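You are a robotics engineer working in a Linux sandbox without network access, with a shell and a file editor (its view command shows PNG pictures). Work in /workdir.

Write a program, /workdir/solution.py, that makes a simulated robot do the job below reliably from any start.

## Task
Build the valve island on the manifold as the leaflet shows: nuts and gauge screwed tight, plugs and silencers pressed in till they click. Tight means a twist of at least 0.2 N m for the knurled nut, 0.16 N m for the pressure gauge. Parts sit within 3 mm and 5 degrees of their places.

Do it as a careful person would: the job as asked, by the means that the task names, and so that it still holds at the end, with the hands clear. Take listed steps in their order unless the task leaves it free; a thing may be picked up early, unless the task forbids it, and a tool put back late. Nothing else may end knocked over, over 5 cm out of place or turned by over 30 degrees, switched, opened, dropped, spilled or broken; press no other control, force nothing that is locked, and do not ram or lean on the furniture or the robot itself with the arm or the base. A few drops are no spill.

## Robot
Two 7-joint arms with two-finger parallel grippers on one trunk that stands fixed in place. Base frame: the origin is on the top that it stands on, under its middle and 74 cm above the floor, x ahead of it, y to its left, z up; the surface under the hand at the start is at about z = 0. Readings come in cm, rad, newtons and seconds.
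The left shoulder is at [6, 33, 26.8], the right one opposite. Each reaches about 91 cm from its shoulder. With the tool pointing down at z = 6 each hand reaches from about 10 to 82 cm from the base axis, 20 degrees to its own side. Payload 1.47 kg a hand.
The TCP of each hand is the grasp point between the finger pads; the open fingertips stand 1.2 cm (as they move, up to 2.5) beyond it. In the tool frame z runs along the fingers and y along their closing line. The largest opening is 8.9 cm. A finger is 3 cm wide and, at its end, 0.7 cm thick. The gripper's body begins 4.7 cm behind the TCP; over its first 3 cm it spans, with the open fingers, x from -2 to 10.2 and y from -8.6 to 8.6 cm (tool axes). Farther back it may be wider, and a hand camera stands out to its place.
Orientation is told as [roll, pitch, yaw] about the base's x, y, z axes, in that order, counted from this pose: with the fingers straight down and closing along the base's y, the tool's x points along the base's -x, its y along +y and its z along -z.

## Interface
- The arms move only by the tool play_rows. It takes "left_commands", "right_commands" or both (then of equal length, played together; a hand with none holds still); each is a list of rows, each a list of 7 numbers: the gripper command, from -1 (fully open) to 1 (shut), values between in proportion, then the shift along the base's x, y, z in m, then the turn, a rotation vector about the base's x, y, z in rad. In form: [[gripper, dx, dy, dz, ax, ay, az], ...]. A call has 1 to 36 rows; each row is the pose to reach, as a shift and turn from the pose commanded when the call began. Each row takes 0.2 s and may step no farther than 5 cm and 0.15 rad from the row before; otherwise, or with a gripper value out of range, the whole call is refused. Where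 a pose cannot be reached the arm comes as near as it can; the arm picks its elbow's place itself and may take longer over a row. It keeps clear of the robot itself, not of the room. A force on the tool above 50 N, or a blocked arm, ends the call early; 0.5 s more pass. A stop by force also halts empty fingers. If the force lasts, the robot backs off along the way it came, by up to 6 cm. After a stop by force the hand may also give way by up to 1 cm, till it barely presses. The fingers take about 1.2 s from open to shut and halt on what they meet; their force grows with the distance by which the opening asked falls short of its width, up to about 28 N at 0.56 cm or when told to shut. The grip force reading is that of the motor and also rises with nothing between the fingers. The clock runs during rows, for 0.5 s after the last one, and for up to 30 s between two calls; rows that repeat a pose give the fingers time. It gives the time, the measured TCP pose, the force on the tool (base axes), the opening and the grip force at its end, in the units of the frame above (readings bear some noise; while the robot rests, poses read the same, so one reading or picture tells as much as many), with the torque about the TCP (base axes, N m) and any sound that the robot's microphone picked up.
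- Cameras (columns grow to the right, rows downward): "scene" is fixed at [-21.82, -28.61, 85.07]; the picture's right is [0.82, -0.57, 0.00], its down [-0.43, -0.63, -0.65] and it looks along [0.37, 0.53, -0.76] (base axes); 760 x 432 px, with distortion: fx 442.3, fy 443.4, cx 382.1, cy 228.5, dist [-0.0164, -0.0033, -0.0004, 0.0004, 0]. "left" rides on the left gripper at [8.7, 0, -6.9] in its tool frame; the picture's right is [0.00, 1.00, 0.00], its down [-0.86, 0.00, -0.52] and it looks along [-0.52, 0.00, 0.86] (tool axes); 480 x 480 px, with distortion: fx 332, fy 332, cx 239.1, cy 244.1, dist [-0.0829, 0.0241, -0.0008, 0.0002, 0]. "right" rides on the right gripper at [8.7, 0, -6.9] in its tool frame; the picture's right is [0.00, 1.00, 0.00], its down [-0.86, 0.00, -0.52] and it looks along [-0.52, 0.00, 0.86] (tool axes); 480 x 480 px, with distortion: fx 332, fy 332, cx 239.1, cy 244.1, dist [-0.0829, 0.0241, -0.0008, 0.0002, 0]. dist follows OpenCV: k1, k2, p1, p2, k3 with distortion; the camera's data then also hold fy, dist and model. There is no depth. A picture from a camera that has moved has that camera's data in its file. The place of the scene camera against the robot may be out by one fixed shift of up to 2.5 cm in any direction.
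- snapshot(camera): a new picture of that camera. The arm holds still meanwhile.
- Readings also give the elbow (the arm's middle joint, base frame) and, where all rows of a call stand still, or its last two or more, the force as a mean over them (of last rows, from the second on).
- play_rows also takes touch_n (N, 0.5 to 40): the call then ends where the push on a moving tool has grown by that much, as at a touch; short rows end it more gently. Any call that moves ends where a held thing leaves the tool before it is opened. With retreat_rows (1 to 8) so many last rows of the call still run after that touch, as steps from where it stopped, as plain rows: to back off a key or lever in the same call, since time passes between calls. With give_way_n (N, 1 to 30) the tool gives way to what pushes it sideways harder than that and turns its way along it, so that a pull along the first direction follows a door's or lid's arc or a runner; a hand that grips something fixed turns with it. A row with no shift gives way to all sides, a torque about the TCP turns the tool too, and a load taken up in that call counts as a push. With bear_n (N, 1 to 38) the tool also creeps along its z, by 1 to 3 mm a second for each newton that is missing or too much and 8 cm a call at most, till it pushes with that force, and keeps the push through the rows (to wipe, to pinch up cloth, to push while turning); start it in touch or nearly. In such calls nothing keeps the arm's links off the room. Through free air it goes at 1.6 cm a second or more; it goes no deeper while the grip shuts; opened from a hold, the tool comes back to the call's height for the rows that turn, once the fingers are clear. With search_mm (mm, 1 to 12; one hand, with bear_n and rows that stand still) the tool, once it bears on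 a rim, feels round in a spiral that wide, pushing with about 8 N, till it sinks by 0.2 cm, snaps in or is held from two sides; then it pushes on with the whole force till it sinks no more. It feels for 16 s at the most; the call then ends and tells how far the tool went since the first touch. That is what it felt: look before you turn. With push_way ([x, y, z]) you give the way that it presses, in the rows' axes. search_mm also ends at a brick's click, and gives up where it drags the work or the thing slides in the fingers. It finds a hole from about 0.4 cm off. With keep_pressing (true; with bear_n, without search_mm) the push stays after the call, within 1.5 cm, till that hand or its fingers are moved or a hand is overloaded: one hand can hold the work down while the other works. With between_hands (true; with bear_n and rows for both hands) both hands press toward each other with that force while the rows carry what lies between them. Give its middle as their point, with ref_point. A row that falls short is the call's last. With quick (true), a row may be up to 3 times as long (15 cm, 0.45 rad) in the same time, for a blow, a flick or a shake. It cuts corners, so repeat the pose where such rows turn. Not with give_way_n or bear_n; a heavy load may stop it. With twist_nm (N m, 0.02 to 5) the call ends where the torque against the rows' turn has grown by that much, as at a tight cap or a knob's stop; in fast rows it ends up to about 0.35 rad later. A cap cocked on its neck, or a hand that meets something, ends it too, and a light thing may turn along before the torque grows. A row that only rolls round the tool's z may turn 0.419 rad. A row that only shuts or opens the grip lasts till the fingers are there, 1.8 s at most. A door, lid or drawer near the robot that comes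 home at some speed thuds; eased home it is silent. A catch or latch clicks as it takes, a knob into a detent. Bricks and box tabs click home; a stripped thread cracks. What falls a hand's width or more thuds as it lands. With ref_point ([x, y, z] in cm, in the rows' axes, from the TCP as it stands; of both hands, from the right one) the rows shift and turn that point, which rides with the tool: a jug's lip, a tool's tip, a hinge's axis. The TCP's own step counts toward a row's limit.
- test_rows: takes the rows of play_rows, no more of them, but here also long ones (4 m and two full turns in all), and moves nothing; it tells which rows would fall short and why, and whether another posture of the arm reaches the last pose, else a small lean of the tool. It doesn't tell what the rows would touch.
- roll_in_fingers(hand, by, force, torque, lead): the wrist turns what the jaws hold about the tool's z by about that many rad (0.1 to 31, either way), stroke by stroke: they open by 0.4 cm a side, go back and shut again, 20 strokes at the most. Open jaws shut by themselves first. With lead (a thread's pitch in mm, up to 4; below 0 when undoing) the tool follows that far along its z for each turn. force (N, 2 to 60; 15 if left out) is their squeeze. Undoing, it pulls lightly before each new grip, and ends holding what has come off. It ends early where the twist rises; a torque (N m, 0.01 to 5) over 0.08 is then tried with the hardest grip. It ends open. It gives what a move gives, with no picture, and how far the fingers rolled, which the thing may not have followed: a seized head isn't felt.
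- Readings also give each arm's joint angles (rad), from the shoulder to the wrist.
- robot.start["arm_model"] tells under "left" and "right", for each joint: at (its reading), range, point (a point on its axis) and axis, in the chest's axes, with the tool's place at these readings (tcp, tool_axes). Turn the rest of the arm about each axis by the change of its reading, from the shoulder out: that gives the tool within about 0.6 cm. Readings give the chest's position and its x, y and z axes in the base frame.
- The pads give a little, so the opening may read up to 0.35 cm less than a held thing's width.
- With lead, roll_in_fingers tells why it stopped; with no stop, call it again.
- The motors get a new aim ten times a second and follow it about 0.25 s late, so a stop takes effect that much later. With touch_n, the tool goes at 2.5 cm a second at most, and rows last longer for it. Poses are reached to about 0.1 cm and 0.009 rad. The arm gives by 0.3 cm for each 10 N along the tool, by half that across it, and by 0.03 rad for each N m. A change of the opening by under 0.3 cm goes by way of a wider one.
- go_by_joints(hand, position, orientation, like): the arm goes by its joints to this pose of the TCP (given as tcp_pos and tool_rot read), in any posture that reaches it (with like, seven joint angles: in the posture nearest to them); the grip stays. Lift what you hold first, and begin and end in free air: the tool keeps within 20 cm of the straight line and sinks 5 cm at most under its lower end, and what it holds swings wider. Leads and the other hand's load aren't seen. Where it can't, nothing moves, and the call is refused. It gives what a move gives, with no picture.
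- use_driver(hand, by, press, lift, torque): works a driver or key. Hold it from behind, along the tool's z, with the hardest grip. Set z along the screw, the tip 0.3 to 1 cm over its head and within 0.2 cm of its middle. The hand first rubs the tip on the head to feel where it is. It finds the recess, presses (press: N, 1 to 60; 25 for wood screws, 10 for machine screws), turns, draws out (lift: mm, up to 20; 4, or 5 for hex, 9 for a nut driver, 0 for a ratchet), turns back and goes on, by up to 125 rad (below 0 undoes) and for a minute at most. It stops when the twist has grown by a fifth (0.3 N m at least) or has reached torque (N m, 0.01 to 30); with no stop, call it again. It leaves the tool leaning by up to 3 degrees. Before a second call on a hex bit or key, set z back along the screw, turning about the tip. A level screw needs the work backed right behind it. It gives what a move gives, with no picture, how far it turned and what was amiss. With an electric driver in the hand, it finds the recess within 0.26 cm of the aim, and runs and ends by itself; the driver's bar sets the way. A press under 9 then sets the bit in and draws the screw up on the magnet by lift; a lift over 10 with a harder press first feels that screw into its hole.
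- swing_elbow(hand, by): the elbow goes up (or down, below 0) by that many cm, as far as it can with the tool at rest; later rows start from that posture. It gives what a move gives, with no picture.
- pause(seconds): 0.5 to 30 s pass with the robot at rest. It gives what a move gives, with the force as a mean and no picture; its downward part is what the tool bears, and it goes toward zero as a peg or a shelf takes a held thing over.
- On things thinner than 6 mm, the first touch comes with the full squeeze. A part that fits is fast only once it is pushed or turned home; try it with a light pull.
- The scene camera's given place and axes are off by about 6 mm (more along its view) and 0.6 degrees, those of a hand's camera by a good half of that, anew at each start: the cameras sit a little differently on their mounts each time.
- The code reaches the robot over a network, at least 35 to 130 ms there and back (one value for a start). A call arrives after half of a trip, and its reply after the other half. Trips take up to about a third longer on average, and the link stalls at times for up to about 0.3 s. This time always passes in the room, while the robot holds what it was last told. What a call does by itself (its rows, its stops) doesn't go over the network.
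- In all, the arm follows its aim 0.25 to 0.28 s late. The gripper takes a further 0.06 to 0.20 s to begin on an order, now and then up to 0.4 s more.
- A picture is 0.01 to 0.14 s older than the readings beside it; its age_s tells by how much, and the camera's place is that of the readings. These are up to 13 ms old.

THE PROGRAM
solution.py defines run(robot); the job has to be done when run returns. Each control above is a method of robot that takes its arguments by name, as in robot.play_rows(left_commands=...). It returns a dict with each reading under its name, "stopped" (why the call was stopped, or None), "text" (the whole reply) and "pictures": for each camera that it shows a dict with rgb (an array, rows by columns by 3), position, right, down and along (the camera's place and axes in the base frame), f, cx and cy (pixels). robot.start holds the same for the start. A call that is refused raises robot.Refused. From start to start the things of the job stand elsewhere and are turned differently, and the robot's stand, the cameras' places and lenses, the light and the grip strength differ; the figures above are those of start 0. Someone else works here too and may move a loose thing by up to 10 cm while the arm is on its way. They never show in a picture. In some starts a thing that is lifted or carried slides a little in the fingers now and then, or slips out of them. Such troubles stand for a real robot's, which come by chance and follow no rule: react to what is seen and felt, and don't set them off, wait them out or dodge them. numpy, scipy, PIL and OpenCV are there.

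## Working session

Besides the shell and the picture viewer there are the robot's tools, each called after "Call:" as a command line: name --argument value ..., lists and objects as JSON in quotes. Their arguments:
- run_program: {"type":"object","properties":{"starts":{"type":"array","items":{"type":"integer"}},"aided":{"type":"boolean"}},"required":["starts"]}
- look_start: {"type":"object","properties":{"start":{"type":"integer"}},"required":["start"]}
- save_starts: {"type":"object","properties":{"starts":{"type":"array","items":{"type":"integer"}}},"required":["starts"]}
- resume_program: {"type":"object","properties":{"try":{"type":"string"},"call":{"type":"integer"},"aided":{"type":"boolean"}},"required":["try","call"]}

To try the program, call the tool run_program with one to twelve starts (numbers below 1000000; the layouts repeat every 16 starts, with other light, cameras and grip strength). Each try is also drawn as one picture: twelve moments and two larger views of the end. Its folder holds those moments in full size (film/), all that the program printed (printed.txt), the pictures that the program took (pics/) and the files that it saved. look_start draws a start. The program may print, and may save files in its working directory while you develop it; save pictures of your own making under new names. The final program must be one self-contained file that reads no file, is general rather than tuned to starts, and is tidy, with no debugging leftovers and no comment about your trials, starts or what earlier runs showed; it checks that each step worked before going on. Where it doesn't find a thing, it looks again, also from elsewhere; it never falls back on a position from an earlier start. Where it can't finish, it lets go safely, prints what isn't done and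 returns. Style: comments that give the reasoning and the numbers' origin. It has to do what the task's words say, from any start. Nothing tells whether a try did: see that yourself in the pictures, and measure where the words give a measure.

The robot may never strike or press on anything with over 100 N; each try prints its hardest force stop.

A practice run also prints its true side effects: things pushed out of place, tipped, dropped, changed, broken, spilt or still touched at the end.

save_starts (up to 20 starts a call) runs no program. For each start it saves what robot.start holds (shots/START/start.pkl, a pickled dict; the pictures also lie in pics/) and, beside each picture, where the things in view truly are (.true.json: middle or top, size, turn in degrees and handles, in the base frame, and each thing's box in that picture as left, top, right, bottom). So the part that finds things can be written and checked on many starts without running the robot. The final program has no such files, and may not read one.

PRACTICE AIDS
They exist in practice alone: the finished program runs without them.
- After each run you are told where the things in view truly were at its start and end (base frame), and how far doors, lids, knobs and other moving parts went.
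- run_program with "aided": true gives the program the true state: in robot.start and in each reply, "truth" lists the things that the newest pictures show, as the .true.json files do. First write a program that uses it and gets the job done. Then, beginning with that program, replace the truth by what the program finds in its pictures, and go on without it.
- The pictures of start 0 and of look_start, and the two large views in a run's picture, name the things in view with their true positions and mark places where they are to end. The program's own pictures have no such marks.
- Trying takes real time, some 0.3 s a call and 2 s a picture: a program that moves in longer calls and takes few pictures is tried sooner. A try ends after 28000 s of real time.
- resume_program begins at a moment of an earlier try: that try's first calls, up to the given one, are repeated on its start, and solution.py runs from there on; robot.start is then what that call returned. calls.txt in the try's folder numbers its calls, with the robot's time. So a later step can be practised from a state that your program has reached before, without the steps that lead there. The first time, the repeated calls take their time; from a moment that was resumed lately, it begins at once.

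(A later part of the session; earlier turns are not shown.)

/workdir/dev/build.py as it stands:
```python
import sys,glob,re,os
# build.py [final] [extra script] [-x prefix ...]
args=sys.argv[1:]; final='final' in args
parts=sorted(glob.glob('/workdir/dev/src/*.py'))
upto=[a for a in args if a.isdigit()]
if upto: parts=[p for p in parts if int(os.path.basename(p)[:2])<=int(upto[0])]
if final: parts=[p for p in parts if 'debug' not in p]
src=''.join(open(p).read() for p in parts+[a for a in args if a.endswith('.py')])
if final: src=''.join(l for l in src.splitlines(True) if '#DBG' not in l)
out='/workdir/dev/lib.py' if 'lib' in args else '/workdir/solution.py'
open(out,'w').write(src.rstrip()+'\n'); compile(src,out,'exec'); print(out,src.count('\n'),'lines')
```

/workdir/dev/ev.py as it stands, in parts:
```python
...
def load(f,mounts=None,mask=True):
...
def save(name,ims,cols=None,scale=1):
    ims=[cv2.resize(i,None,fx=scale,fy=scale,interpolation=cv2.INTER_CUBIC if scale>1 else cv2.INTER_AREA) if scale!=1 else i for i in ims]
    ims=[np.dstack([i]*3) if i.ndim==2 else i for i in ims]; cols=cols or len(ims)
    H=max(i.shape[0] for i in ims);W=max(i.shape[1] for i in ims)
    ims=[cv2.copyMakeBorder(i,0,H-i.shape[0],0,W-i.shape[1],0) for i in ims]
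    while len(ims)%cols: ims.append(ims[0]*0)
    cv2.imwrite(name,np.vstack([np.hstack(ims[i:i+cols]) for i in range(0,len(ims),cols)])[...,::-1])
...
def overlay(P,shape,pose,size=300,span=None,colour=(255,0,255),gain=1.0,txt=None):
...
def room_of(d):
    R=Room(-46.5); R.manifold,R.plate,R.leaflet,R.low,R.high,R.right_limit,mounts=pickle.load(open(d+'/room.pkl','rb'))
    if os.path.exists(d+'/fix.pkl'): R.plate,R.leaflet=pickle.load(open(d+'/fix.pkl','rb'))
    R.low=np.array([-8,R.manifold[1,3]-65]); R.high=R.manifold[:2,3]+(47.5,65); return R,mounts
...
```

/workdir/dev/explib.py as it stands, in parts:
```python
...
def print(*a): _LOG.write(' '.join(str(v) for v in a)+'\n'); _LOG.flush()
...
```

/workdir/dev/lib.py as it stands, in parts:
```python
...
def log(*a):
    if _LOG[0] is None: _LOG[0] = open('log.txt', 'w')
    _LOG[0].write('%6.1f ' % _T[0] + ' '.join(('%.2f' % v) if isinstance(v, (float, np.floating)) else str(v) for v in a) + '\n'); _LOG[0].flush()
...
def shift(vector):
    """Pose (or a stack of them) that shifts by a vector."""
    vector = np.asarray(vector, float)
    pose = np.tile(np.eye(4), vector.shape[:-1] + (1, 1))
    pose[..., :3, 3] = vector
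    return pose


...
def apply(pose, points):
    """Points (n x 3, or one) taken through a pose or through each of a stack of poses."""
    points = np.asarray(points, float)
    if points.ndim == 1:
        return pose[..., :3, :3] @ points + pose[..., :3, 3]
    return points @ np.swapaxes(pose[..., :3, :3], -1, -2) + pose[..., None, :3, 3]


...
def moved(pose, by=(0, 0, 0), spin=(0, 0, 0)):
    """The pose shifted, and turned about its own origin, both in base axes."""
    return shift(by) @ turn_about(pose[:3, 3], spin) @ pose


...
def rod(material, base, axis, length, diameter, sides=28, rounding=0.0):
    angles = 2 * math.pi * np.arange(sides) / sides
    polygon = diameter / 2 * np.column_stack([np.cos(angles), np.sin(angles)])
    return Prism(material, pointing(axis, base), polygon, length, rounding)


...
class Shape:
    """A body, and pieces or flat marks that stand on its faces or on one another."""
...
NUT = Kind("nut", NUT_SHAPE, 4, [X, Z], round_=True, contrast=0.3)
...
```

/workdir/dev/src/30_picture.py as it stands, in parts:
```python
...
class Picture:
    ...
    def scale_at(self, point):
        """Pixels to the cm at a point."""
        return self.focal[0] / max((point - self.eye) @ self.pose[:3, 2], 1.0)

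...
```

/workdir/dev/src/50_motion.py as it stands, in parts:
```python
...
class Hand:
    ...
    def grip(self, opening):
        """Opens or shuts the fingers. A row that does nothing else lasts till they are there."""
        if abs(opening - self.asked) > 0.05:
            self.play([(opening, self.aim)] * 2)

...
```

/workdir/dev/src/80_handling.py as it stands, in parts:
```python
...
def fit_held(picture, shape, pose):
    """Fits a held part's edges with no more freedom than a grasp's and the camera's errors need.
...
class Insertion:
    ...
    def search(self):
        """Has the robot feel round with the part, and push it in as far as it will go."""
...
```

```bash
cd /workdir; grep -c "slipped out" runs/02[0-4]_*/log.txt | grep -v ":0"; grep -h "slipped out" runs/02[0-4]_*/log.txt | awk '{print $4,$5}' | sort | uniq -c; awk '$1>1455 && $1<1790' runs/024_start82/log.txt | grep -vE "^ *[0-9.]+ +[lr] (go|rows)" | cut -c1-220 | head -150
```

```text
runs/020_start44/log.txt:2
runs/020_start46/log.txt:1
runs/020_start48/log.txt:2
runs/024_start73/log.txt:1
runs/024_start78/log.txt:1
runs/024_start82/log.txt:6
      3 blue valve
      5 coil has
      3 gold valve
      1 nut has
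      1 plug has
1455.8    picture 101 right seated
1455.8    SEATED nut of station 3 support 0.88 [ 0.06 -0.08 -0.09] [-0.02 -0.01 -0.  ] TRUTH off [-0.03  0.   -0.  ] dyaw -25.8 tilt 0.0/0
1455.8 SEAT nut of station 4
1455.8    plan nut [ 28.26 -49.61   2.8 ] tilt 0 sharp 18 direct right cost 2.1 w2.5 0.6 at [ 28.26 -49.61   5.43] lean 0 open 3.7 q [-0.64 -0.56  0.    2.83 -0.    0.87 -1.03] | 0.5 at [ 28.39 -29.4   12.03] lean 0 open
1459.3    picture 102 right hover
1459.3    seen True sharp 17 TRUTH off [-0.06  0.01  0.  ] dyaw -0.4 tilt 0.0/0
1459.3    plan nut [ 28.24 -49.69   2.8 ] tilt 0 sharp 17 direct right cost 1.8 w2.5 0.5 at [ 28.24 -49.69   5.3 ] lean 0 open 3.7 q [-0.64 -0.55  0.    2.83 -0.    0.86 -0.99] | 0.6 at [ 28.39 -29.4   11.9 ] lean 0 open
1470.8    picture 103 right grip
1470.8    gripped nut support 0.68 [-0.02  0.07  0.01] [ 0.  0. -0.] TRUTH off [-0.05 -0.01 -0.  ] dyaw 22.2 tilt 0.2/0
1473.2 TROUBLE the nut has slipped out of the fingers
1482.5    picture 104 left look
1491.1    picture 105 right look
1494.4    picture 106 right look
1497.3    picture 107 right over
1500.4    picture 108 right over
1504.1    picture 109 right over
1509.7    picture 110 left over
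1512.6    picture 111 left over
1517.8    picture 112 left over
1517.8 TROUBLE no loose nut is to be seen
1519.2    picture 113 left over
1523.6    picture 114 left over
1528.9    picture 115 left over
1536.2    picture 116 right over
1540.3    picture 117 right over
1545.5    picture 118 right over
1545.5 TROUBLE no loose nut is to be seen
1548.2    picture 119 right over
1553.9    picture 120 right over
1559.6    picture 121 right over
1565.6    picture 122 left over
1569.4    picture 123 left over
1572.9    picture 124 left over
1572.9 TROUBLE no loose nut is to be seen
1576.2    picture 125 left over
1579.0    picture 126 left over
1583.8    picture 127 left over
1588.4    picture 128 right over
1592.6    picture 129 right over
1592.6    new nut [ 16.35 -56.58   0.8 ] 0.  ] yaw 0.7 tilt 0.0 [0.97 1.   0.8 ] 6.49
1592.6    plan nut [ 16.35 -56.58   0.8 ] tilt 0 sharp 6 direct right cost 1.6 w2.5 0.7 at [ 16.35 -56.58   3.05] lean 0 open 3.7 q [-1.16 -0.59  0.    2.93 -0.    0.8  -0.78] | 0.7 at [ 28.39 -29.4   11.65] lean 0 open 
1597.9    picture 130 right hover
1597.9    seen True sharp 7 TRUTH off [0.11 0.01 0.  ] dyaw -37.9 tilt 180.0/180
1600.8    picture 131 right look
1604.1    picture 132 right look
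1604.1    plan nut [ 15.9  -56.61   0.8 ] tilt 180 sharp 13 RESTAGE right cost 32.7 w2.5 0.7 at [ 15.9  -56.61   3.05] lean 0 open 3.7 q [-1.17 -0.6   0.    2.93 -0.    0.81 -1.23] | 0.7 at [28.   12.    3.05] lean 0 ope
1609.5    picture 133 right hover
1609.5    seen True sharp 13 TRUTH off [0.   0.09 0.  ] dyaw -39.0 tilt 180.0/180
1609.5    plan nut [ 15.9  -56.61   0.8 ] tilt 180 sharp 13 RESTAGE right cost 32.5 w2.5 0.5 at [ 15.9  -56.61   3.05] lean 0 open 3.7 q [-1.17 -0.6   0.    2.93 -0.    0.81 -1.23] | 0.8 at [28.   12.    3.05] lean 0 ope
1618.3    picture 134 right grip
1618.3    gripped nut support 0.29 [ 0.05 -0.03  0.02] [0. 0. 0.] TRUTH off [ 0.   -0.02 -0.  ] dyaw -38.9 tilt 179.8/180
1625.4    picture 135 right look
1625.4 TROUBLE the nut is not between the fingers as it should be
1625.4    plan nut [ 15.98 -56.86   0.8 ] tilt 0 sharp 10 direct right cost 1.6 w2.5 0.6 at [ 15.98 -56.86   3.05] lean 0 open 3.7 q [-1.17 -0.58  0.    2.92 -0.    0.8  -0.77] | 0.9 at [ 28.39 -29.4   11.65] lean 0 open
1629.0    picture 136 right hover
1629.0    seen True sharp 10 
1629.0    plan nut [ 15.98 -56.86   0.8 ] tilt 0 sharp 10 direct right cost 1.5 w2.5 0.4 at [ 15.98 -56.86   3.05] lean 0 open 3.7 q [-1.17 -0.58  0.    2.92 -0.    0.8  -0.77] | 0.9 at [ 28.39 -29.4   11.65] lean 0 open
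1639.7    picture 137 right grip
1639.7    gripped nut support 0.17 [-0.02 -0.01 -0.02] [ 0. -0. -0.] TRUTH off [ 0.17 -0.06 -0.  ] dyaw 112.9 tilt 0.2/180
1647.7    picture 138 right look
1647.7 TROUBLE the nut is not between the fingers as it should be
1647.7    plan nut [ 15.82 -56.76   0.8 ] tilt 180 sharp 9 RESTAGE right cost 32.8 w2.5 0.8 at [ 15.82 -56.76   3.05] lean 0 open 3.7 q [-1.18 -0.59  0.    2.93 -0.    0.81 -0.77] | 0.7 at [28.   12.    3.05] lean 0 open
1656.0    picture 139 right look
1656.0    plan nut [ 15.89 -56.72   0.8 ] tilt 180 sharp 11 RESTAGE right cost 32.6 w2.5 0.6 at [ 15.89 -56.72   3.05] lean 0 open 3.7 q [-1.18 -0.59  0.    2.93 -0.    0.81 -1.12] | 0.8 at [28.   12.    3.05] lean 0 ope
1659.8    picture 140 right hover
1659.8    seen True sharp 11 TRUTH off [-0.01 -0.02  0.  ] dyaw -47.1 tilt 180.0/180
1659.8    plan nut [ 15.89 -56.72   0.8 ] tilt 180 sharp 11 RESTAGE right cost 32.5 w2.5 0.5 at [ 15.89 -56.72   3.05] lean 0 open 3.7 q [-1.18 -0.59  0.    2.93 -0.    0.81 -1.12] | 0.8 at [28.   12.    3.05] lean 0 ope
1669.4    picture 141 right grip
1669.4    gripped nut support 0.21 [0.04 0.02 0.02] [-0. -0.  0.] TRUTH off [-0.01 -0.03 -0.  ] dyaw -47.0 tilt 179.9/180
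1671.8    plan nut [ 15.89 -56.72   0.8 ] tilt 180 sharp 11 RESTAGE right cost 30.7 w2.5 0.7 at [28.03 11.97  3.06] lean 0 open 3.3 q [ 1.12  0.25  0.    2.08 -0.    0.81 -1.24]
1688.2    plan nut [28.01 12.01  0.8 ] tilt 180 sharp 5 RESTAGE right cost 39.5 w2.5 0.2 at [28.01 12.01  3.05] lean 0 open 3.7 q [ 1.12  0.25  0.    2.08  0.    0.81 -1.24] | 0.1 at [28.   12.    3.05] lean 0 open 3.3 q
1695.3    picture 142 left look
1695.3    plan nut [28.07 12.    0.8 ] tilt 180 sharp 20 RESTAGE left cost 39.6 w2.5 0.2 at [28.07 12.    3.05] lean 0 open 3.7 q [ 0.76 -0.38  0.    2.78 -0.    0.74 -1.62] | 0.2 at [28.   12.    3.05] lean 0 open 3.3 q
1700.0    picture 143 left hover
1700.0    seen True sharp 11 TRUTH off [ 0.04 -0.03  0.  ] dyaw 168.4 tilt 180.0/180
1700.0    plan nut [28.04 11.97  0.8 ] tilt 180 sharp 11 RESTAGE left cost 39.5 w2.5 0.1 at [28.04 11.97  3.05] lean 0 open 3.7 q [ 0.76 -0.38  0.    2.78 -0.    0.74 -1.57] | 0.1 at [28.   12.    3.05] lean 0 open 3.3 q
1711.3    picture 144 left grip
1711.3    gripped nut support 0.30 [ 0.02 -0.02  0.03] [ 0.  0. -0.] TRUTH off [-0.02  0.03  0.  ] dyaw 33.4 tilt 179.9/180
1717.5    picture 145 left look
1717.5 TROUBLE the nut is not between the fingers as it should be
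1717.5    plan nut [28.03 11.99  0.8 ] tilt 180 sharp 10 RESTAGE left cost 39.8 w2.5 0.3 at [28.03 11.99  3.05] lean 0 open 3.7 q [ 0.76 -0.38  0.    2.78 -0.    0.74 -1.56] | 0.3 at [28.   12.    3.05] lean 0 open 3.3 q
1721.5    picture 146 left hover
1721.5    seen True sharp 11 TRUTH off [-0.  0.  0.] dyaw 168.8 tilt 180.0/180
1721.5    plan nut [28.1 11.9  0.8] tilt 180 sharp 11 RESTAGE left cost 39.5 w2.5 0.1 at [28.1  11.9   3.05] lean 0 open 3.7 q [ 0.76 -0.38  0.    2.78 -0.    0.74 -1.56] | 0.1 at [28.   12.    3.05] lean 0 open 3.3 q [ 
1730.1    picture 147 left grip
1730.1    gripped nut support 0.34 [ 0.01 -0.03  0.03] [-0.  0. -0.] TRUTH off [-0.01  0.01  0.  ] dyaw -147.5 tilt 179.8/180
1737.2    picture 148 left look
1737.2 TROUBLE the nut is not between the fingers as it should be
1737.2    plan nut [28.27 11.8   0.8 ] tilt 0 sharp 11 direct left cost 1.3 w2.5 0.2 at [28.27 11.8   3.05] lean 0 open 3.7 q [ 0.76 -0.37  0.    2.77 -0.    0.74  0.4 ] | 0.9 at [ 28.39 -29.4   11.65] lean 0 open 3.3 q 
1739.3    picture 149 left hover
1739.3    seen True sharp 10 TRUTH off [0.04 0.04 0.  ] dyaw 167.5 tilt 180.0/180
1739.3    plan nut [28.14 11.94  0.8 ] tilt 180 sharp 10 RESTAGE left cost 39.5 w2.5 0.1 at [28.14 11.94  3.05] lean 0 open 3.7 q [ 0.76 -0.38  0.    2.78 -0.    0.74  0.39] | 0.1 at [28.   12.    3.05] lean 0 open 3.3 q
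1748.0    picture 150 left grip
1748.0    gripped nut support 0.24 [-0.01 -0.01 -0.01] [-0.  0. -0.] TRUTH off [ 0.04  0.05 -0.  ] dyaw -33.8 tilt 179.8/180
1750.6    plan nut [28.14 11.94  0.8 ] tilt 180 sharp 10 RESTAGE left cost 38.2 w2.5 0.2 at [28.06 11.98  3.01] lean 0 open 3.3 q [ 0.76 -0.38  0.    2.78  0.    0.74  0.37]
1761.2    plan nut [27.94 12.    0.8 ] tilt 180 sharp 5 RESTAGE left cost 47.5 w2.5 0.1 at [27.94 12.    3.05] lean 0 open 3.7 q [ 0.76 -0.38  0.    2.78  0.    0.74  0.37] | 0.1 at [28.   12.    3.05] lean 0 open 3.3 q 
1765.8    picture 151 left look
1765.8    plan nut [27.9 11.9  0.8] tilt 180 sharp 13 RESTAGE left cost 47.7 w2.5 0.2 at [27.9  11.9   3.05] lean 0 open 3.7 q [ 0.77 -0.38  0.    2.78 -0.    0.74  1.6 ] | 0.2 at [28.   12.    3.05] lean 0 open 3.3 q [ 
1770.5    picture 152 left hover
1770.5    seen True sharp 10 TRUTH off [0.01 0.03 0.  ] dyaw 170.7 tilt 180.0/180
1770.5    plan nut [27.91 12.03  0.8 ] tilt 180 sharp 10 RESTAGE left cost 47.5 w2.5 0.1 at [27.91 12.03  3.05] lean 0 open 3.7 q [ 0.76 -0.38  0.    2.78 -0.    0.74  1.58] | 0.1 at [28.   12.    3.05] lean 0 open 3.3 q
1782.4    picture 153 left grip
1782.4    gripped nut support 0.24 [-0.03  0.   -0.01] [-0.  0. -0.] TRUTH off [-0.01  0.05  0.  ] dyaw -145.3 tilt 179.9/180
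```

```bash
cd /workdir; awk '$1>1790' runs/024_start82/log.txt | grep -E "height|gripped|TROUBLE|upright|twists|pressed|SEATED" | cut -c1-200 | head -60; echo; echo "upright nut for comparison"; awk '$1>1330 && $1<1400' runs/024_start82/log.txt | grep -E "height|gripped|rows" | cut -c1-220 | head -24
cat > /tmp/n1.py <<'E'
import sys,re; sys.path.insert(0,'/workdir/dev')
from ev import *
d='/workdir/runs/024_start82'; ims=[]; R,m=room_of(d)
for n in (103,134,144,147,142,151):
    f=glob.glob(d+'/p%03d*.pkl'%n)[0]; P=load(f,m,mask=False)
    t=[t for t in P.truth if 'nut' in t['name'] and t['centre'][2]<4][0]
    T=NUT.rests[0 if t['tilt']<5 else 2]; T=moved(T,np.array(t['centre'])-apply(T,NUT.shape.middle))
    s=P.scale_at(np.array(t['centre']))
    ims.append(overlay(P,Shape(rod('hole',(0,0,0),Z,0,0.01)),shift(t['centre']),330,2*s,txt=os.path.basename(f)[1:-4]+' t%d'%t['tilt'],gain=1.3))
    ims.append(overlay(P,NUT.shape,T,330,2*s,gain=1.3))
save('/tmp/a.png',ims,4)
E
export OMP_NUM_THREADS=1 OPENBLAS_NUM_THREADS=1; python dev/build.py lib; rm -f /tmp/a.png; python /tmp/n1.py
```

```text
1790.6 TROUBLE the nut is not between the fingers as it should be
1801.8    gripped nut support 0.36 [ 0.01 -0.03  0.05] [0.   0.01 0.  ] TRUTH off [-0.11 -0.21 -0.  ] dyaw -126.4 tilt 0.1/180
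1808.4 TROUBLE the nut is not between the fingers as it should be
1822.3    gripped nut support 0.34 [0.01 0.03 0.02] [-0.  0. -0.] TRUTH off [-0.02 -0.03  0.  ] dyaw -147.6 tilt 179.9/180
1856.4    gripped nut support 0.32 [ 0.01  0.04 -0.  ] [-0. -0. -0.] TRUTH off [ 0.05 -0.    0.  ] dyaw -13.0 tilt 179.6/180
1863.2 TROUBLE the nut is not between the fingers as it should be
1875.2    gripped nut support 0.30 [-0.01  0.   -0.01] [ 0. -0. -0.] TRUTH off [0.02 0.   0.  ] dyaw -148.5 tilt 179.9/180
1883.4 TROUBLE the nut is not between the fingers as it should be
1896.7    gripped nut support 0.35 [0.03 0.   0.02] [-0.  0.  0.] TRUTH off [-0.16 -0.17 -0.  ] dyaw -149.6 tilt 0.3/180
1910.7       height 1.25 
1919.9       height 0.31 
1925.5    upright left cost 2.33 span 16 [ 1.23  0.75  0.    1.15 -0.    1.25  1.43]
2073.6 TROUBLE the nut of station 4 turns without getting tight
2073.6    upright left cost 0.83 span 0 [ 1.23  0.74  0.    1.12 -0.    1.28 -1.52]
2085.6    pressed nut of station 4 -0.04
2087.7 TROUBLE the top of the nut of station 4 was -0.0 cm off its height
2087.7    upright left cost 2.22 span 16 [ 1.23  0.75  0.    1.15 -0.    1.25  1.43]
2232.1 TROUBLE the nut of station 4 turns without getting tight

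upright nut for comparison
1330.8      r rows2  [28.41, -23.73, 12.66] err [-0.   -0.    0.05] F [0.5, -0.7, 0.6] Tz 0.02 op 3.33 0.00 q3,7 0.36 2.04  
1331.8      r rows2  [28.3, -23.73, 13.96] err [-0.11 -0.    0.03] F [0.0, 0.1, 1.1] Tz 0.05 op 3.33 0.00 q3,7 0.35 2.04  
1332.8      r rows2  [28.45, -23.76, 17.85] err [ 0.09  0.06 -0.08] F [0.1, -0.4, -1.1] Tz -0.03 op 3.33 0.10 q3,7 0.30 2.05  
1338.8      r rows2  [28.35, -23.86, 16.53] err [-0.02 -0.06 -0.02] F [-0.5, -0.9, -0.7] Tz 0.03 op 3.33 0.10 q3,7 -0.02 -1.37  
1341.7      r rows11 {'touch_n': 6} [28.37, -23.84, 11.44] err [-0.   -0.04 -0.11] F [0.0, 0.1, -0.1] Tz 0.00 op 3.33 0.00 q3,7 -0.02 -1.37  
1342.7      r rows2  [28.36, -23.74, 11.52] err [-0.01  0.02 -0.12] F [-0.2, 0.4, -0.3] Tz -0.02 op 3.33 0.10 q3,7 -0.02 -1.37  
1343.8      r rows2  [28.42, -23.73, 11.62] err [ 0.04  0.08 -0.04] F [0.7, 0.2, -0.8] Tz 0.02 op 3.33 0.10 q3,7 -0.01 -1.37  
1344.8      r rows2  [28.4, -23.84, 11.49] err [ 0.05  0.02 -0.12] F [0.6, 0.3, 0.1] Tz -0.02 op 3.33 0.10 q3,7 -0.02 -1.37  
1346.4      r rows2  [28.43, -23.83, 11.51] err [ 0.08  0.03 -0.1 ] F [0.8, 0.0, -0.1] Tz 0.00 op 2.57 23.00 q3,7 -0.02 -1.37  
1349.1      r rows9 {'twist_nm': 0.13} [28.38, -23.76, 11.45] err [ 0.03  0.1  -0.07] F [1.8, 6.2, -0.1] Tz 0.05 op 2.57 22.90 q3,7 0.65 1.30  
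1353.8      r rows13  [28.41, -23.86, 11.71] err [ 0.06 -0.    0.1 ] F [2.3, 1.3, -0.5] Tz 0.04 op 2.57 23.10 q3,7 -0.03 -1.37  
1356.2      r rows9 {'twist_nm': 0.13} [28.38, -23.74, 11.63] err [0.03 0.12 0.11] F [0.2, 6.0, 0.2] Tz 0.00 op 2.57 23.00 q3,7 0.64 1.30  
1360.7      r rows13  [28.42, -23.92, 11.62] err [ 0.07 -0.06  0.01] F [1.7, 0.7, -0.1] Tz 0.03 op 2.57 23.30 q3,7 -0.03 -1.36  
1363.1      r rows9 {'twist_nm': 0.13} [28.35, -23.68, 11.54] err [0.   0.18 0.02] F [0.9, 5.5, 0.1] Tz 0.02 op 2.57 23.00 q3,7 0.63 1.31  
1367.8      r rows13  [28.41, -23.83, 11.64] err [0.06 0.03 0.03] F [2.4, 0.6, 0.0] Tz 0.04 op 2.62 23.10 q3,7 -0.04 -1.36  
1370.2      r rows9 {'twist_nm': 0.13} [28.38, -23.79, 11.59] err [0.03 0.07 0.07] F [-1.0, 2.3, 4.9] Tz 0.03 op 2.62 23.20 q3,7 0.62 1.31  
1374.9      r rows13  [28.38, -23.84, 11.67] err [0.03 0.02 0.06] F [2.5, 1.1, 0.5] Tz 0.06 op 2.62 22.60 q3,7 -0.05 -1.36  
1377.3      r rows9 {'twist_nm': 0.13} [28.38, -23.77, 11.6] err [0.03 0.09 0.08] F [4.4, 2.0, -0.3] Tz 0.02 op 2.56 22.90 q3,7 0.62 1.31  
1382.0      r rows13  [28.42, -23.85, 11.67] err [0.07 0.01 0.06] F [3.2, 0.9, -0.2] Tz 0.01 op 2.56 23.40 q3,7 -0.05 -1.36  
1384.5      r rows9 {'twist_nm': 0.13} [28.38, -23.79, 11.6] err [0.03 0.07 0.08] F [1.1, 5.5, 0.2] Tz 0.00 op 2.56 23.30 q3,7 0.62 1.31  
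1389.4      r rows13  [28.43, -23.88, 11.58] err [ 0.08 -0.02 -0.03] F [-2.1, 0.5, 0.1] Tz 0.03 op 2.56 22.90 q3,7 -0.05 -1.36  
1391.8      r rows9 {'twist_nm': 0.13} [28.38, -23.71, 11.51] err [ 0.03  0.15 -0.01] F [4.4, 3.6, -0.7] Tz 0.02 op 2.39 23.40 q3,7 0.62 1.31  
1396.9      r rows13  [28.41, -23.76, 11.56] err [ 0.06  0.1  -0.05] F [0.6, 0.4, -0.6] Tz 0.00 op 2.39 23.20 q3,7 -0.04 -1.34  
1399.3      r rows9 {'twist_nm': 0.13} [28.42, -23.81, 11.49] err [ 0.07  0.05 -0.03] F [0.5, 3.1, 0.7] Tz -0.03 op 2.39 22.70 q3,7 0.62 1.32  
/workdir/dev/lib.py 2694 lines
```

View /tmp/a.png

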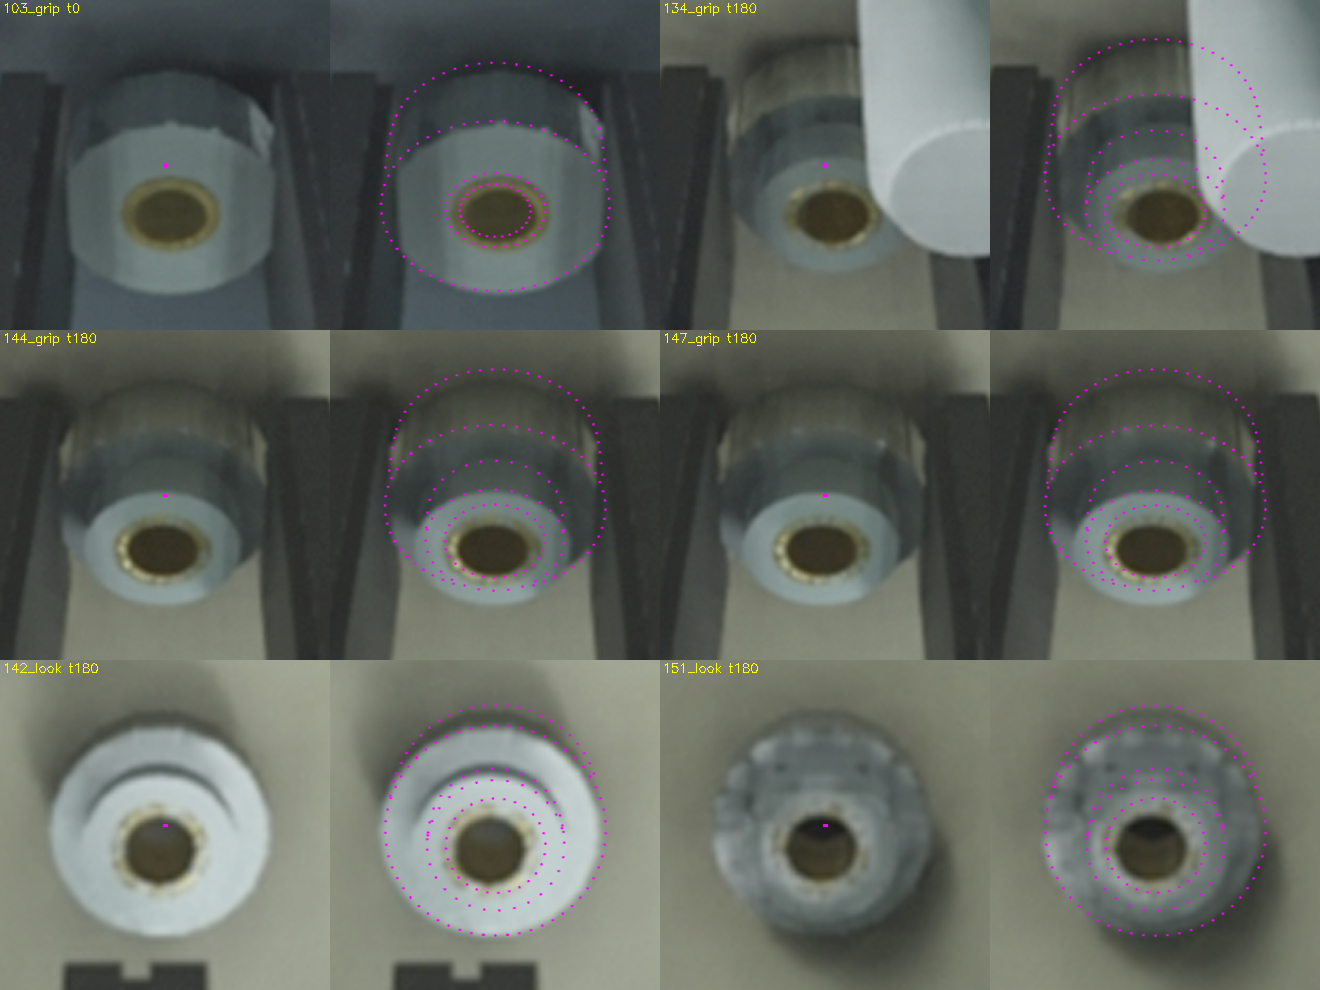

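```bash
cd /workdir; python - <<'E'
import glob,re
out=[]
for f in sorted(glob.glob('runs/02[0-4]_*/log.txt')):
    seat=None; hs=[]
    for l in open(f):
        m=re.search(r' SEAT (.*)',l)
        if m:
            if seat and seat.startswith('nut'): out.append((f[5:16],hs))
            seat=m.group(1); hs=[]
        m=re.search(r'height (-?[\d.]+)',l)
        if m and 'TROUBLE' not in l: hs.append(float(m.group(1)))
        m=re.search(r'turned ([\d.]+)',l)
        if m: hs.append('T%.0f'%float(m.group(1)))
print(' '.join(str(h) for _,h in out))
E
awk '$1>1896 && $1<1935' runs/024_start82/log.txt | cut -c1-330; cat runs/024_start82/printed.txt | tail -5
```

```text
[0.75, 'T36'] [0.77, 'T36'] [1.24, 1.32, 1.3, 1.32, 1.3, 1.3, 1.32, 1.31, 1.3, 1.31, 1.3, 1.31, 1.31, 1.31, 1.19, 1.19, 1.18, 1.13, 0.6, 'T36'] [0.76, 'T36'] [1.1, 0.7, 'T37'] [0.79, 'T36'] [0.77, 'T36'] [1.18, 1.29, 1.29, 1.29, 1.29, 0.76, 'T36'] [1.08, 0.97, 1.05, 1.07, 1.06, 1.07, 1.04, 1.0, 1.07, 1.06, 1.06, 1.08, 1.06, 1.05, 1.06, 1.07, 1.07, 0.77, 'T37'] [0.78, 'T36'] [0.77, 'T36'] [0.76, 'T36'] [0.75, 'T37'] [0.76, 'T36'] [0.77, 'T37'] [0.77, 'T36'] [0.76, 'T37'] [0.73, 'T37'] [0.78, 'T37'] [0.76, 'T37'] [0.74, 'T37'] [0.76, 'T37'] [0.76, 'T37'] [1.24, 1.26, 1.31, 1.29, 1.27, 1.31, 1.28, 1.3, 1.3, 1.3, 1.32, 1.3, 1.29, 1.29, 1.32, 1.3, 1.29, 0.77, 'T36'] [1.21, 0.9, 'T37'] [1.12, 0.61, 'T36'] [0.75, 'T36'] [1.24, 1.29, 1.29, 1.27, 1.27, 1.27, 1.29, 1.29, 1.26, 1.28, 1.29, 1.26, 1.3, 1.26, 1.28, 1.27, 1.29, 0.73, 'T36'] [0.79, 'T37'] [1.29, 1.27, 1.34, 1.32, 1.32, 1.33, 1.34, 1.32, 1.34, 1.34, 1.33, 1.34, 1.3, 1.34, 1.34, 1.32, 1.33, 0.74, 'T36'] [0.76, 'T37'] [1.16, 0.75, 'T36'] [0.78, 'T37'] [0.78, 'T36'] [0.76, 'T37'] [0.77, 'T36'] [0.77, 'T36'] [0.77, 'T36'] [0.79, 'T37'] [0.78, 'T36'] [0.77, 'T37']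 [0.78, 'T38'] [0.79, 'T37'] [0.72, 'T36'] [0.76, 'T36'] [0.77, 'T36'] [0.78, 'T37'] [0.77, 'T36'] [1.27, 0.63, 'T36'] [0.78, 'T36'] [0.74, 'T37'] [0.8, 'T36'] [0.76, 'T37'] [0.75, 'T36'] [0.78, 'T36'] [0.76, 'T36'] [0.75, 'T37'] [1.16, 0.47, 'T37'] [1.25, 0.59, 'T36'] [0.77, 'T37'] [0.79, 'T36'] [0.76, 'T36'] [0.76, 'T36'] [0.74, 'T36'] [1.25, 0.73, 'T36'] [0.77, 'T37'] [0.78, 'T37'] [1.11, 0.59, 'T36'] [0.8, 'T37'] [0.78, 'T36'] [0.79, 'T37'] [1.2, 0.67, 'T36'] [0.77, 'T36'] [1.25, 0.73, 'T38'] [0.75, 'T36'] [0.78, 'T36'] [1.24, 0.68, 'T36'] [0.76, 'T36'] [0.78, 'T37']
1896.7      l rows2  [27.76, 11.97, 3.0] err [-0.07  0.02 -0.08] F [-0.6, -0.2, 0.1] Tz 0.02 op 2.52 22.80 q3,7 0.01 -1.59  
1896.7    picture 168 left grip
1896.7    gripped nut support 0.35 [0.03 0.   0.02] [-0.  0.  0.] TRUTH off [-0.16 -0.17 -0.  ] dyaw -149.6 tilt 0.3/180
1897.9      l rows2  [27.84, 11.96, 4.29] err [0.01 0.01 0.04] F [0.2, 0.6, 1.2] Tz -0.03 op 2.52 23.10 q3,7 0.01 -1.59  
1899.1      l rows3  [27.86, 12.06, 11.18] err [ 0.08  0.17 -0.07] F [0.0, 0.8, 0.1] Tz 0.03 op 2.52 22.60 q3,7 0.01 -1.60  
1899.1    plan nut [27.78 11.89  0.8 ] tilt 0 sharp 11 direct left cost 1.0 w2.5 1.0 at [ 28.43 -29.38  11.6 ] lean 0 open 3.3 q [ 1.23  0.74  0.    1.12 -0.    1.28 -1.52]
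1902.1      l go dq 0.06 [28.39, -29.43, 17.53] err [-0.03 -0.04 -0.07] F [-0.1, -0.3, 0.2] Tz 0.01 op 2.52 22.50 q3,7 0.06 -1.50  
1902.1    picture 169 left hold
1902.1    hold nut support 0.34 TRUTH off [-0.24 -0.14  0.03] dyaw -149.3 tilt 0.2/179
1906.3      l rows9 {'touch_n': 6} [28.56, -29.38, 13.33] err [ 0.13  0.   -0.02] F [0.2, 0.4, 1.1] Tz 0.03 op 2.52 23.10 q3,7 0.07 -1.49  
1907.4      l rows2  [28.32, -29.39, 13.27] err [-0.01 -0.01 -0.1 ] F [0.3, 0.2, 0.2] Tz -0.01 op 2.52 22.50 q3,7 0.07 -1.49  
1908.4      l rows2  [28.44, -29.35, 13.41] err [ 0.02  0.03 -0.02] F [-1.0, 0.5, -0.4] Tz 0.01 op 2.52 22.50 q3,7 0.07 -1.49  
1910.7      l rows11 {'touch_n': 4} [28.52, -29.44, 12.85] err [ 0.1  -0.06  0.  ] F [0.0, 0.1, 1.1] Tz 0.01 op 2.44 22.60 q3,7 0.07 -1.49 stopped in row 8 (left hand): the force on the tool changed by as much as was asked; the commanded pose now li 
1910.7       height 1.25 
1919.9      l rows2 {'bear_n': 10, 'search_mm': 4, 'push_way': [0, 0, -1]} [28.26, -29.49, 11.91] err [0. 0. 0.] F [0.2, -0.3, 1.2] Tz 0.03 op 2.42 23.10 q3,7 0.08 -1.48 stopped in row 2 (left hand): it sank and bears again, or is held from two sides; the commanded pose is now th ['the left tool went since the first touch: [-0.2
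1919.9       height 0.31 
1922.1      l rows8 {'twist_nm': 0.2} [28.25, -29.32, 11.89] err [0.01 0.02 0.08] F [2.1, 0.8, 1.5] Tz 0.02 op 2.42 23.80 q3,7 0.28 -2.40  
1923.4      l rows2  [28.18, -29.34, 11.84] err [-0.06 -0.    0.03] F [-0.2, 0.0, 0.4] Tz 0.01 op 3.33 0.00 q3,7 0.28 -2.40  
1924.4      l rows2  [28.21, -29.28, 13.53] err [-0.03  0.06 -0.07] F [0.7, 0.2, 0.1] Tz -0.02 op 3.33 0.00 q3,7 0.29 -2.40  
1925.5      l rows2  [28.23, -29.39, 17.45] err [-0.18  0.02 -0.15] F [0.9, -0.4, -1.0] Tz -0.07 op 3.33 0.20 q3,7 0.30 -2.41  
1925.5    upright left cost 2.33 span 16 [ 1.23  0.75  0.    1.15 -0.    1.25  1.43]
1930.9      l go dq 0.00 [28.39, -29.43, 16.53] err [-0.   -0.03 -0.02] F [-0.7, -0.1, -1.2] Tz 0.00 op 3.33 0.10 q3,7 -0.00 1.43  
1931.9      l rows2  [28.4, -29.42, 16.53] err [ 0.01 -0.02 -0.02] F [0.3, -0.9, -1.1] Tz 0.02 op 3.33 0.00 q3,7 -0.00 1.42  
1934.6      l rows10 {'touch_n': 6} [28.46, -29.47, 11.5] err [ 0.07 -0.07 -0.05] F [0.2, 0.4, 0.8] Tz 0.00 op 3.33 0.00 q3,7 0.00 1.42  
Stopped, gave up on the nut of station 4: the nut of station 4 turns without getting tight. Not done: nut of station 4, plug of station 1, plug of station 2, plug of station 3, plug of station 4, far silencer, near silencer, gauge.
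done 11 2236.2
```

```bash
cd /workdir; cat > /tmp/n2.py <<'E'
import sys,re; sys.path.insert(0,'/workdir/dev')
from ev import *
d='/workdir/runs/024_start82'; R,m=room_of(d)
Ps=[load(f,m,mask=False) for f in sorted(glob.glob(d+'/p1[3-6]*grip.pkl'))]
Ps=[P for P in Ps if P.d['time']>1640]
def shape(hub=1.78,h=0.5,top=1.6,ring=1.16,dia=2.64,bore=0.82):
    return Shape(rod("steel", (0, 0, h), Z, top-h, dia), rod("metal", (0, 0, h), -Z, 0, dia),
                  rod("steel", (0, 0, h), -Z, h, hub), *(rod(mt,(0,0,0),-Z,0,di) for mt,di in (("brass",ring),("brass",bore))),
                  *(rod(material, (0, 0, top), Z, 0, diameter) for material, diameter in (("metal", dia), ("brass", 1.16), ("brass", 0.82))))
def sup(S,flip):
    out=[]
    for P in Ps:
        t=[t for t in P.truth if 'nut' in t['name'] and t['centre'][2]<4][0]
        T=NUT.rests[2 if flip else 0]; T=moved(T,np.array(t['centre'])-apply(T,NUT.shape.middle))
        out.append(fit_held(P,S,T)[1])
    return np.array(out)
print('old',sup(NUT.shape,1),sup(NUT.shape,0))
for hub in (1.6,1.7,1.75,1.8,1.85,1.9):
  for h in (0.5,0.6):
    print(hub,h,sup(shape(hub,h),1).mean().round(3),sup(shape(hub,h),1))
for ring in (1.0,1.08,1.16,1.22): print('ring',ring,sup(shape(ring=ring),1).mean().round(3))
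for dia in (2.5,2.56,2.6,2.64): print('dia',dia,sup(shape(dia=dia),1).mean().round(3))
E
export OMP_NUM_THREADS=1 OPENBLAS_NUM_THREADS=1; python /tmp/n2.py
```

```text
old [0.21 0.3  0.33 0.29 0.34 0.3  0.34 0.37 0.29 0.27] [0.19 0.24 0.27 0.23 0.34 0.41 0.25 0.25 0.3  0.24]
1.6 0.5 0.354 [0.21 0.29 0.34 0.3  0.34 0.42 0.45 0.45 0.47 0.26]
1.6 0.6 0.36 [0.19 0.31 0.33 0.32 0.3  0.49 0.32 0.43 0.48 0.43]
1.7 0.5 0.458 [0.29 0.53 0.45 0.33 0.52 0.44 0.52 0.52 0.51 0.48]
1.7 0.6 0.458 [0.23 0.47 0.46 0.37 0.53 0.48 0.55 0.49 0.5  0.51]
1.75 0.5 0.583 [0.31 0.65 0.6  0.54 0.64 0.56 0.67 0.55 0.64 0.67]
1.75 0.6 0.581 [0.26 0.65 0.66 0.58 0.62 0.59 0.65 0.55 0.64 0.61]
1.8 0.5 0.622 [0.33 0.69 0.68 0.57 0.67 0.61 0.72 0.59 0.67 0.69]
1.8 0.6 0.634 [0.14 0.66 0.7  0.66 0.71 0.69 0.71 0.66 0.74 0.68]
1.85 0.5 0.62 [0.29 0.7  0.69 0.6  0.64 0.63 0.7  0.62 0.64 0.69]
1.85 0.6 0.654 [0.14 0.71 0.72 0.69 0.72 0.67 0.74 0.72 0.75 0.68]
1.9 0.5 0.538 [0.23 0.57 0.6  0.49 0.54 0.63 0.59 0.5  0.61 0.61]
1.9 0.6 0.558 [0.18 0.59 0.6  0.49 0.61 0.65 0.63 0.53 0.69 0.62]
ring 1.0 0.573
ring 1.08 0.608
ring 1.16 0.618
ring 1.22 0.579
dia 2.5 0.543
dia 2.56 0.582
dia 2.6 0.612
dia 2.64 0.618
```

```bash
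cd /workdir; cat > /tmp/n3.py <<'E'
import sys,re; sys.path.insert(0,'/tmp'); sys.path.insert(0,'/workdir/dev')
from ev import *
def shape(hub=1.83,h=0.6,top=1.6,ring=1.16,dia=2.64,bore=0.82):
    return Shape(rod("steel", (0, 0, h), Z, top-h, dia), rod("metal", (0, 0, h), -Z, 0, dia),
                  rod("steel", (0, 0, h), -Z, h, hub), *(rod(mt,(0,0,0),-Z,0,di) for mt,di in (("brass",ring),("brass",bore))),
                  *(rod(material, (0, 0, top), Z, 0, diameter) for material, diameter in (("metal", dia), ("brass", 1.16), ("brass", 0.82))))
Ps=[]
for d in sorted(glob.glob('/workdir/runs/024_start*')):
    R,m=room_of(d); L=open(d+'/log.txt').read()
    for n in re.findall(r'picture (\d+) \w+ grip\n.*gripped nut.*/0\n',L):
        Ps.append(load(d+'/p%03d_grip.pkl'%int(n),m,mask=False))
print(len(Ps))
def sup(S,flip):
    out=[]
    for P in Ps:
        t=min([t for t in P.truth if 'nut' in t['name']],key=lambda t:np.linalg.norm(t['centre']-P.tool[:3,3]))
        T=NUT.rests[2 if flip else 0]; T=moved(T,np.array(t['centre'])-apply(T,NUT.shape.middle))
        out.append(fit_held(P,S,T)[1])
    return np.array(out)
for h in (0.5,0.55,0.6,0.65):
    s=sup(shape(h=h),0); f=sup(shape(h=h),1); print(h,s.mean().round(3),np.sort(s)[:5],'flipped',f.mean().round(2),f.max().round(2),(s-f).min().round(2))
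E
export OMP_NUM_THREADS=1 OPENBLAS_NUM_THREADS=1; python /tmp/n3.py; cat /tmp/u2.py; cat /tmp/k4.py
```

```text
35
0.5 0.664 [0.53 0.57 0.59 0.59 0.61] flipped 0.32 0.4 0.27
0.55 0.737 [0.54 0.6  0.62 0.62 0.64] flipped 0.32 0.39 0.3
0.6 0.783 [0.67 0.69 0.71 0.72 0.73] flipped 0.32 0.39 0.39
0.65 0.765 [0.66 0.69 0.7  0.7  0.71] flipped 0.3 0.37 0.38
# identify on close-ups, at the picture's aim
import sys; sys.path.insert(0,'/workdir/dev')
from ev import *
from multiprocessing import Pool
def work(d):
    cv2.setNumThreads(1)
    R,Ps=pics_of(d,'p*_valve*,p*_coil*,p*_plug*,p*_nut*,p*_sil*,p*_gauge*,p*_other*'); out=[]
    for P in Ps:
        ev=R.evidence(P); px=P.centre; t=time.time()
        f=ev.identify(px,R.levels(P,px)); t=time.time()-t
        aim=apply(P.pose,(0,0,16 if P.f.endswith('2.pkl') else 18))
        tr=[t for t in P.truth if kind_of(t) and np.linalg.norm(t['centre']-aim)<2.5]
        out.append((P.f,None if f is None else (KINDS.index(f.kind),f.pose,f.quality),tr[0] if tr else None,t))
    return out
if __name__=='__main__':
    res=sum(Pool(2).map(work,DIRS),[]); pickle.dump(res,open('/tmp/u2.pkl','wb'))
    Q={}
    for f,g,t,dt in res:
        nm=os.path.dirname(f)[-2:]+':'+os.path.basename(f)[2:-4]
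        if g: Q.setdefault(KINDS[g[0]].name,[]).append(g[2])
        if t is None: continue
        if g is None: print(nm,'NONE',t['name'],t['tilt']); continue
        p=Part(KINDS[g[0]],g[1]); c=compare([p],[t])
        if c: print(nm,c[0],np.array(g[2]))
    for k,v in Q.items(): v=np.array(v); print(k,len(v),'mean',np.percentile(v[:,0],[0,10,50]),'share',v[:,1].min().round(2),'sup',np.percentile(v[:,2],[0,10,50]))
    print('time',np.mean([r[3] for r in res]))
# replay of the survey's seeing on saved pictures
import sys; sys.path.insert(0,'/workdir/dev')
from ev import *
from multiprocessing import Pool
import io
def work(d):
    cv2.setNumThreads(1); lib._LOG[0]=io.StringIO(); t=time.time()
    st=pickle.load(open(d+'/start.pkl','rb')); F=Stub(); F.start=st; c=Cell(F); R=c.room; H={h.name:h for h in c.hands}
    fs=[f for f in sorted(glob.glob(d+'/p[0-9]*.pkl'))]
    n=0
    while 'over' in fs[n] and n<6: n+=1
    over=fs[:n]; cal=[f for f in fs if 'cal' in f]; views=[]; sight=[]
    m0={h.name:h.mount for h in c.hands}
    for f in over:
        P=load(f,m0); h=H[P.hand]; h.balance(P); R.map_table(P); views.append((h,P)); found=find_ports(P)
        if found is not None: sight.append((found[0],(h.name,P,*found[1:])))
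    if not sight: return d[-2:]+' no ports'
    c.calibrate(sight,views); c.find_fixtures(views)
    if R.leaflet is None or R.plate is None: return d[-2:]+' NO FIXTURE '+str([l for l in lib._LOG[0].getvalue().split('\n') if 'fixture' in l])[:300]
    if os.path.exists(d+'/room.pkl'):
        r=pickle.load(open(d+'/room.pkl','rb')); R.manifold=r[0]
        for h in c.hands: h.mount=r[6][h.name]
        for h,P in views: P.pose=P.tool@h.mount
    for f in cal:
        P=load(f,{h.name:h.mount for h in c.hands}); H[P.hand].balance(P); views.append((H[P.hand],P))
    c.find_fixtures(views)
    for h,P in views: log("pic",os.path.basename(P.f)); P.hide(P.hidden); h.balance(P); R.observe(P)
    Ps=[P for _,P in views]; L=lib._LOG[0].getvalue(); open('/tmp/obs%s.txt'%d.split('start')[1],'w').write(L)
    cc=[x for x in compare(R.parts,[t for t in all_truth(Ps)]) if not (x.startswith('extra') and x.split()[1] in('silencer','gauge') and x.endswith('t0'))]
    sup=[l.split()[3] for l in L.split('\n') if 'fixture support' in l]
    return '%s %.0fs leaf %s %.2f sup %s %s %s'%(d.split('start')[1],time.time()-t,R.leaflet[:2,3]-R.manifold[:2,3],yaw_of(R.leaflet),sup,[sum(p.kind is k for p in R.parts) for k in KINDS],cc)
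if __name__=='__main__':
    D=sorted(sum([glob.glob('/workdir/runs/'+a) for a in sys.argv[1:]],[]))
    print('\n'.join(Pool(2).map(work,D,1)))
```

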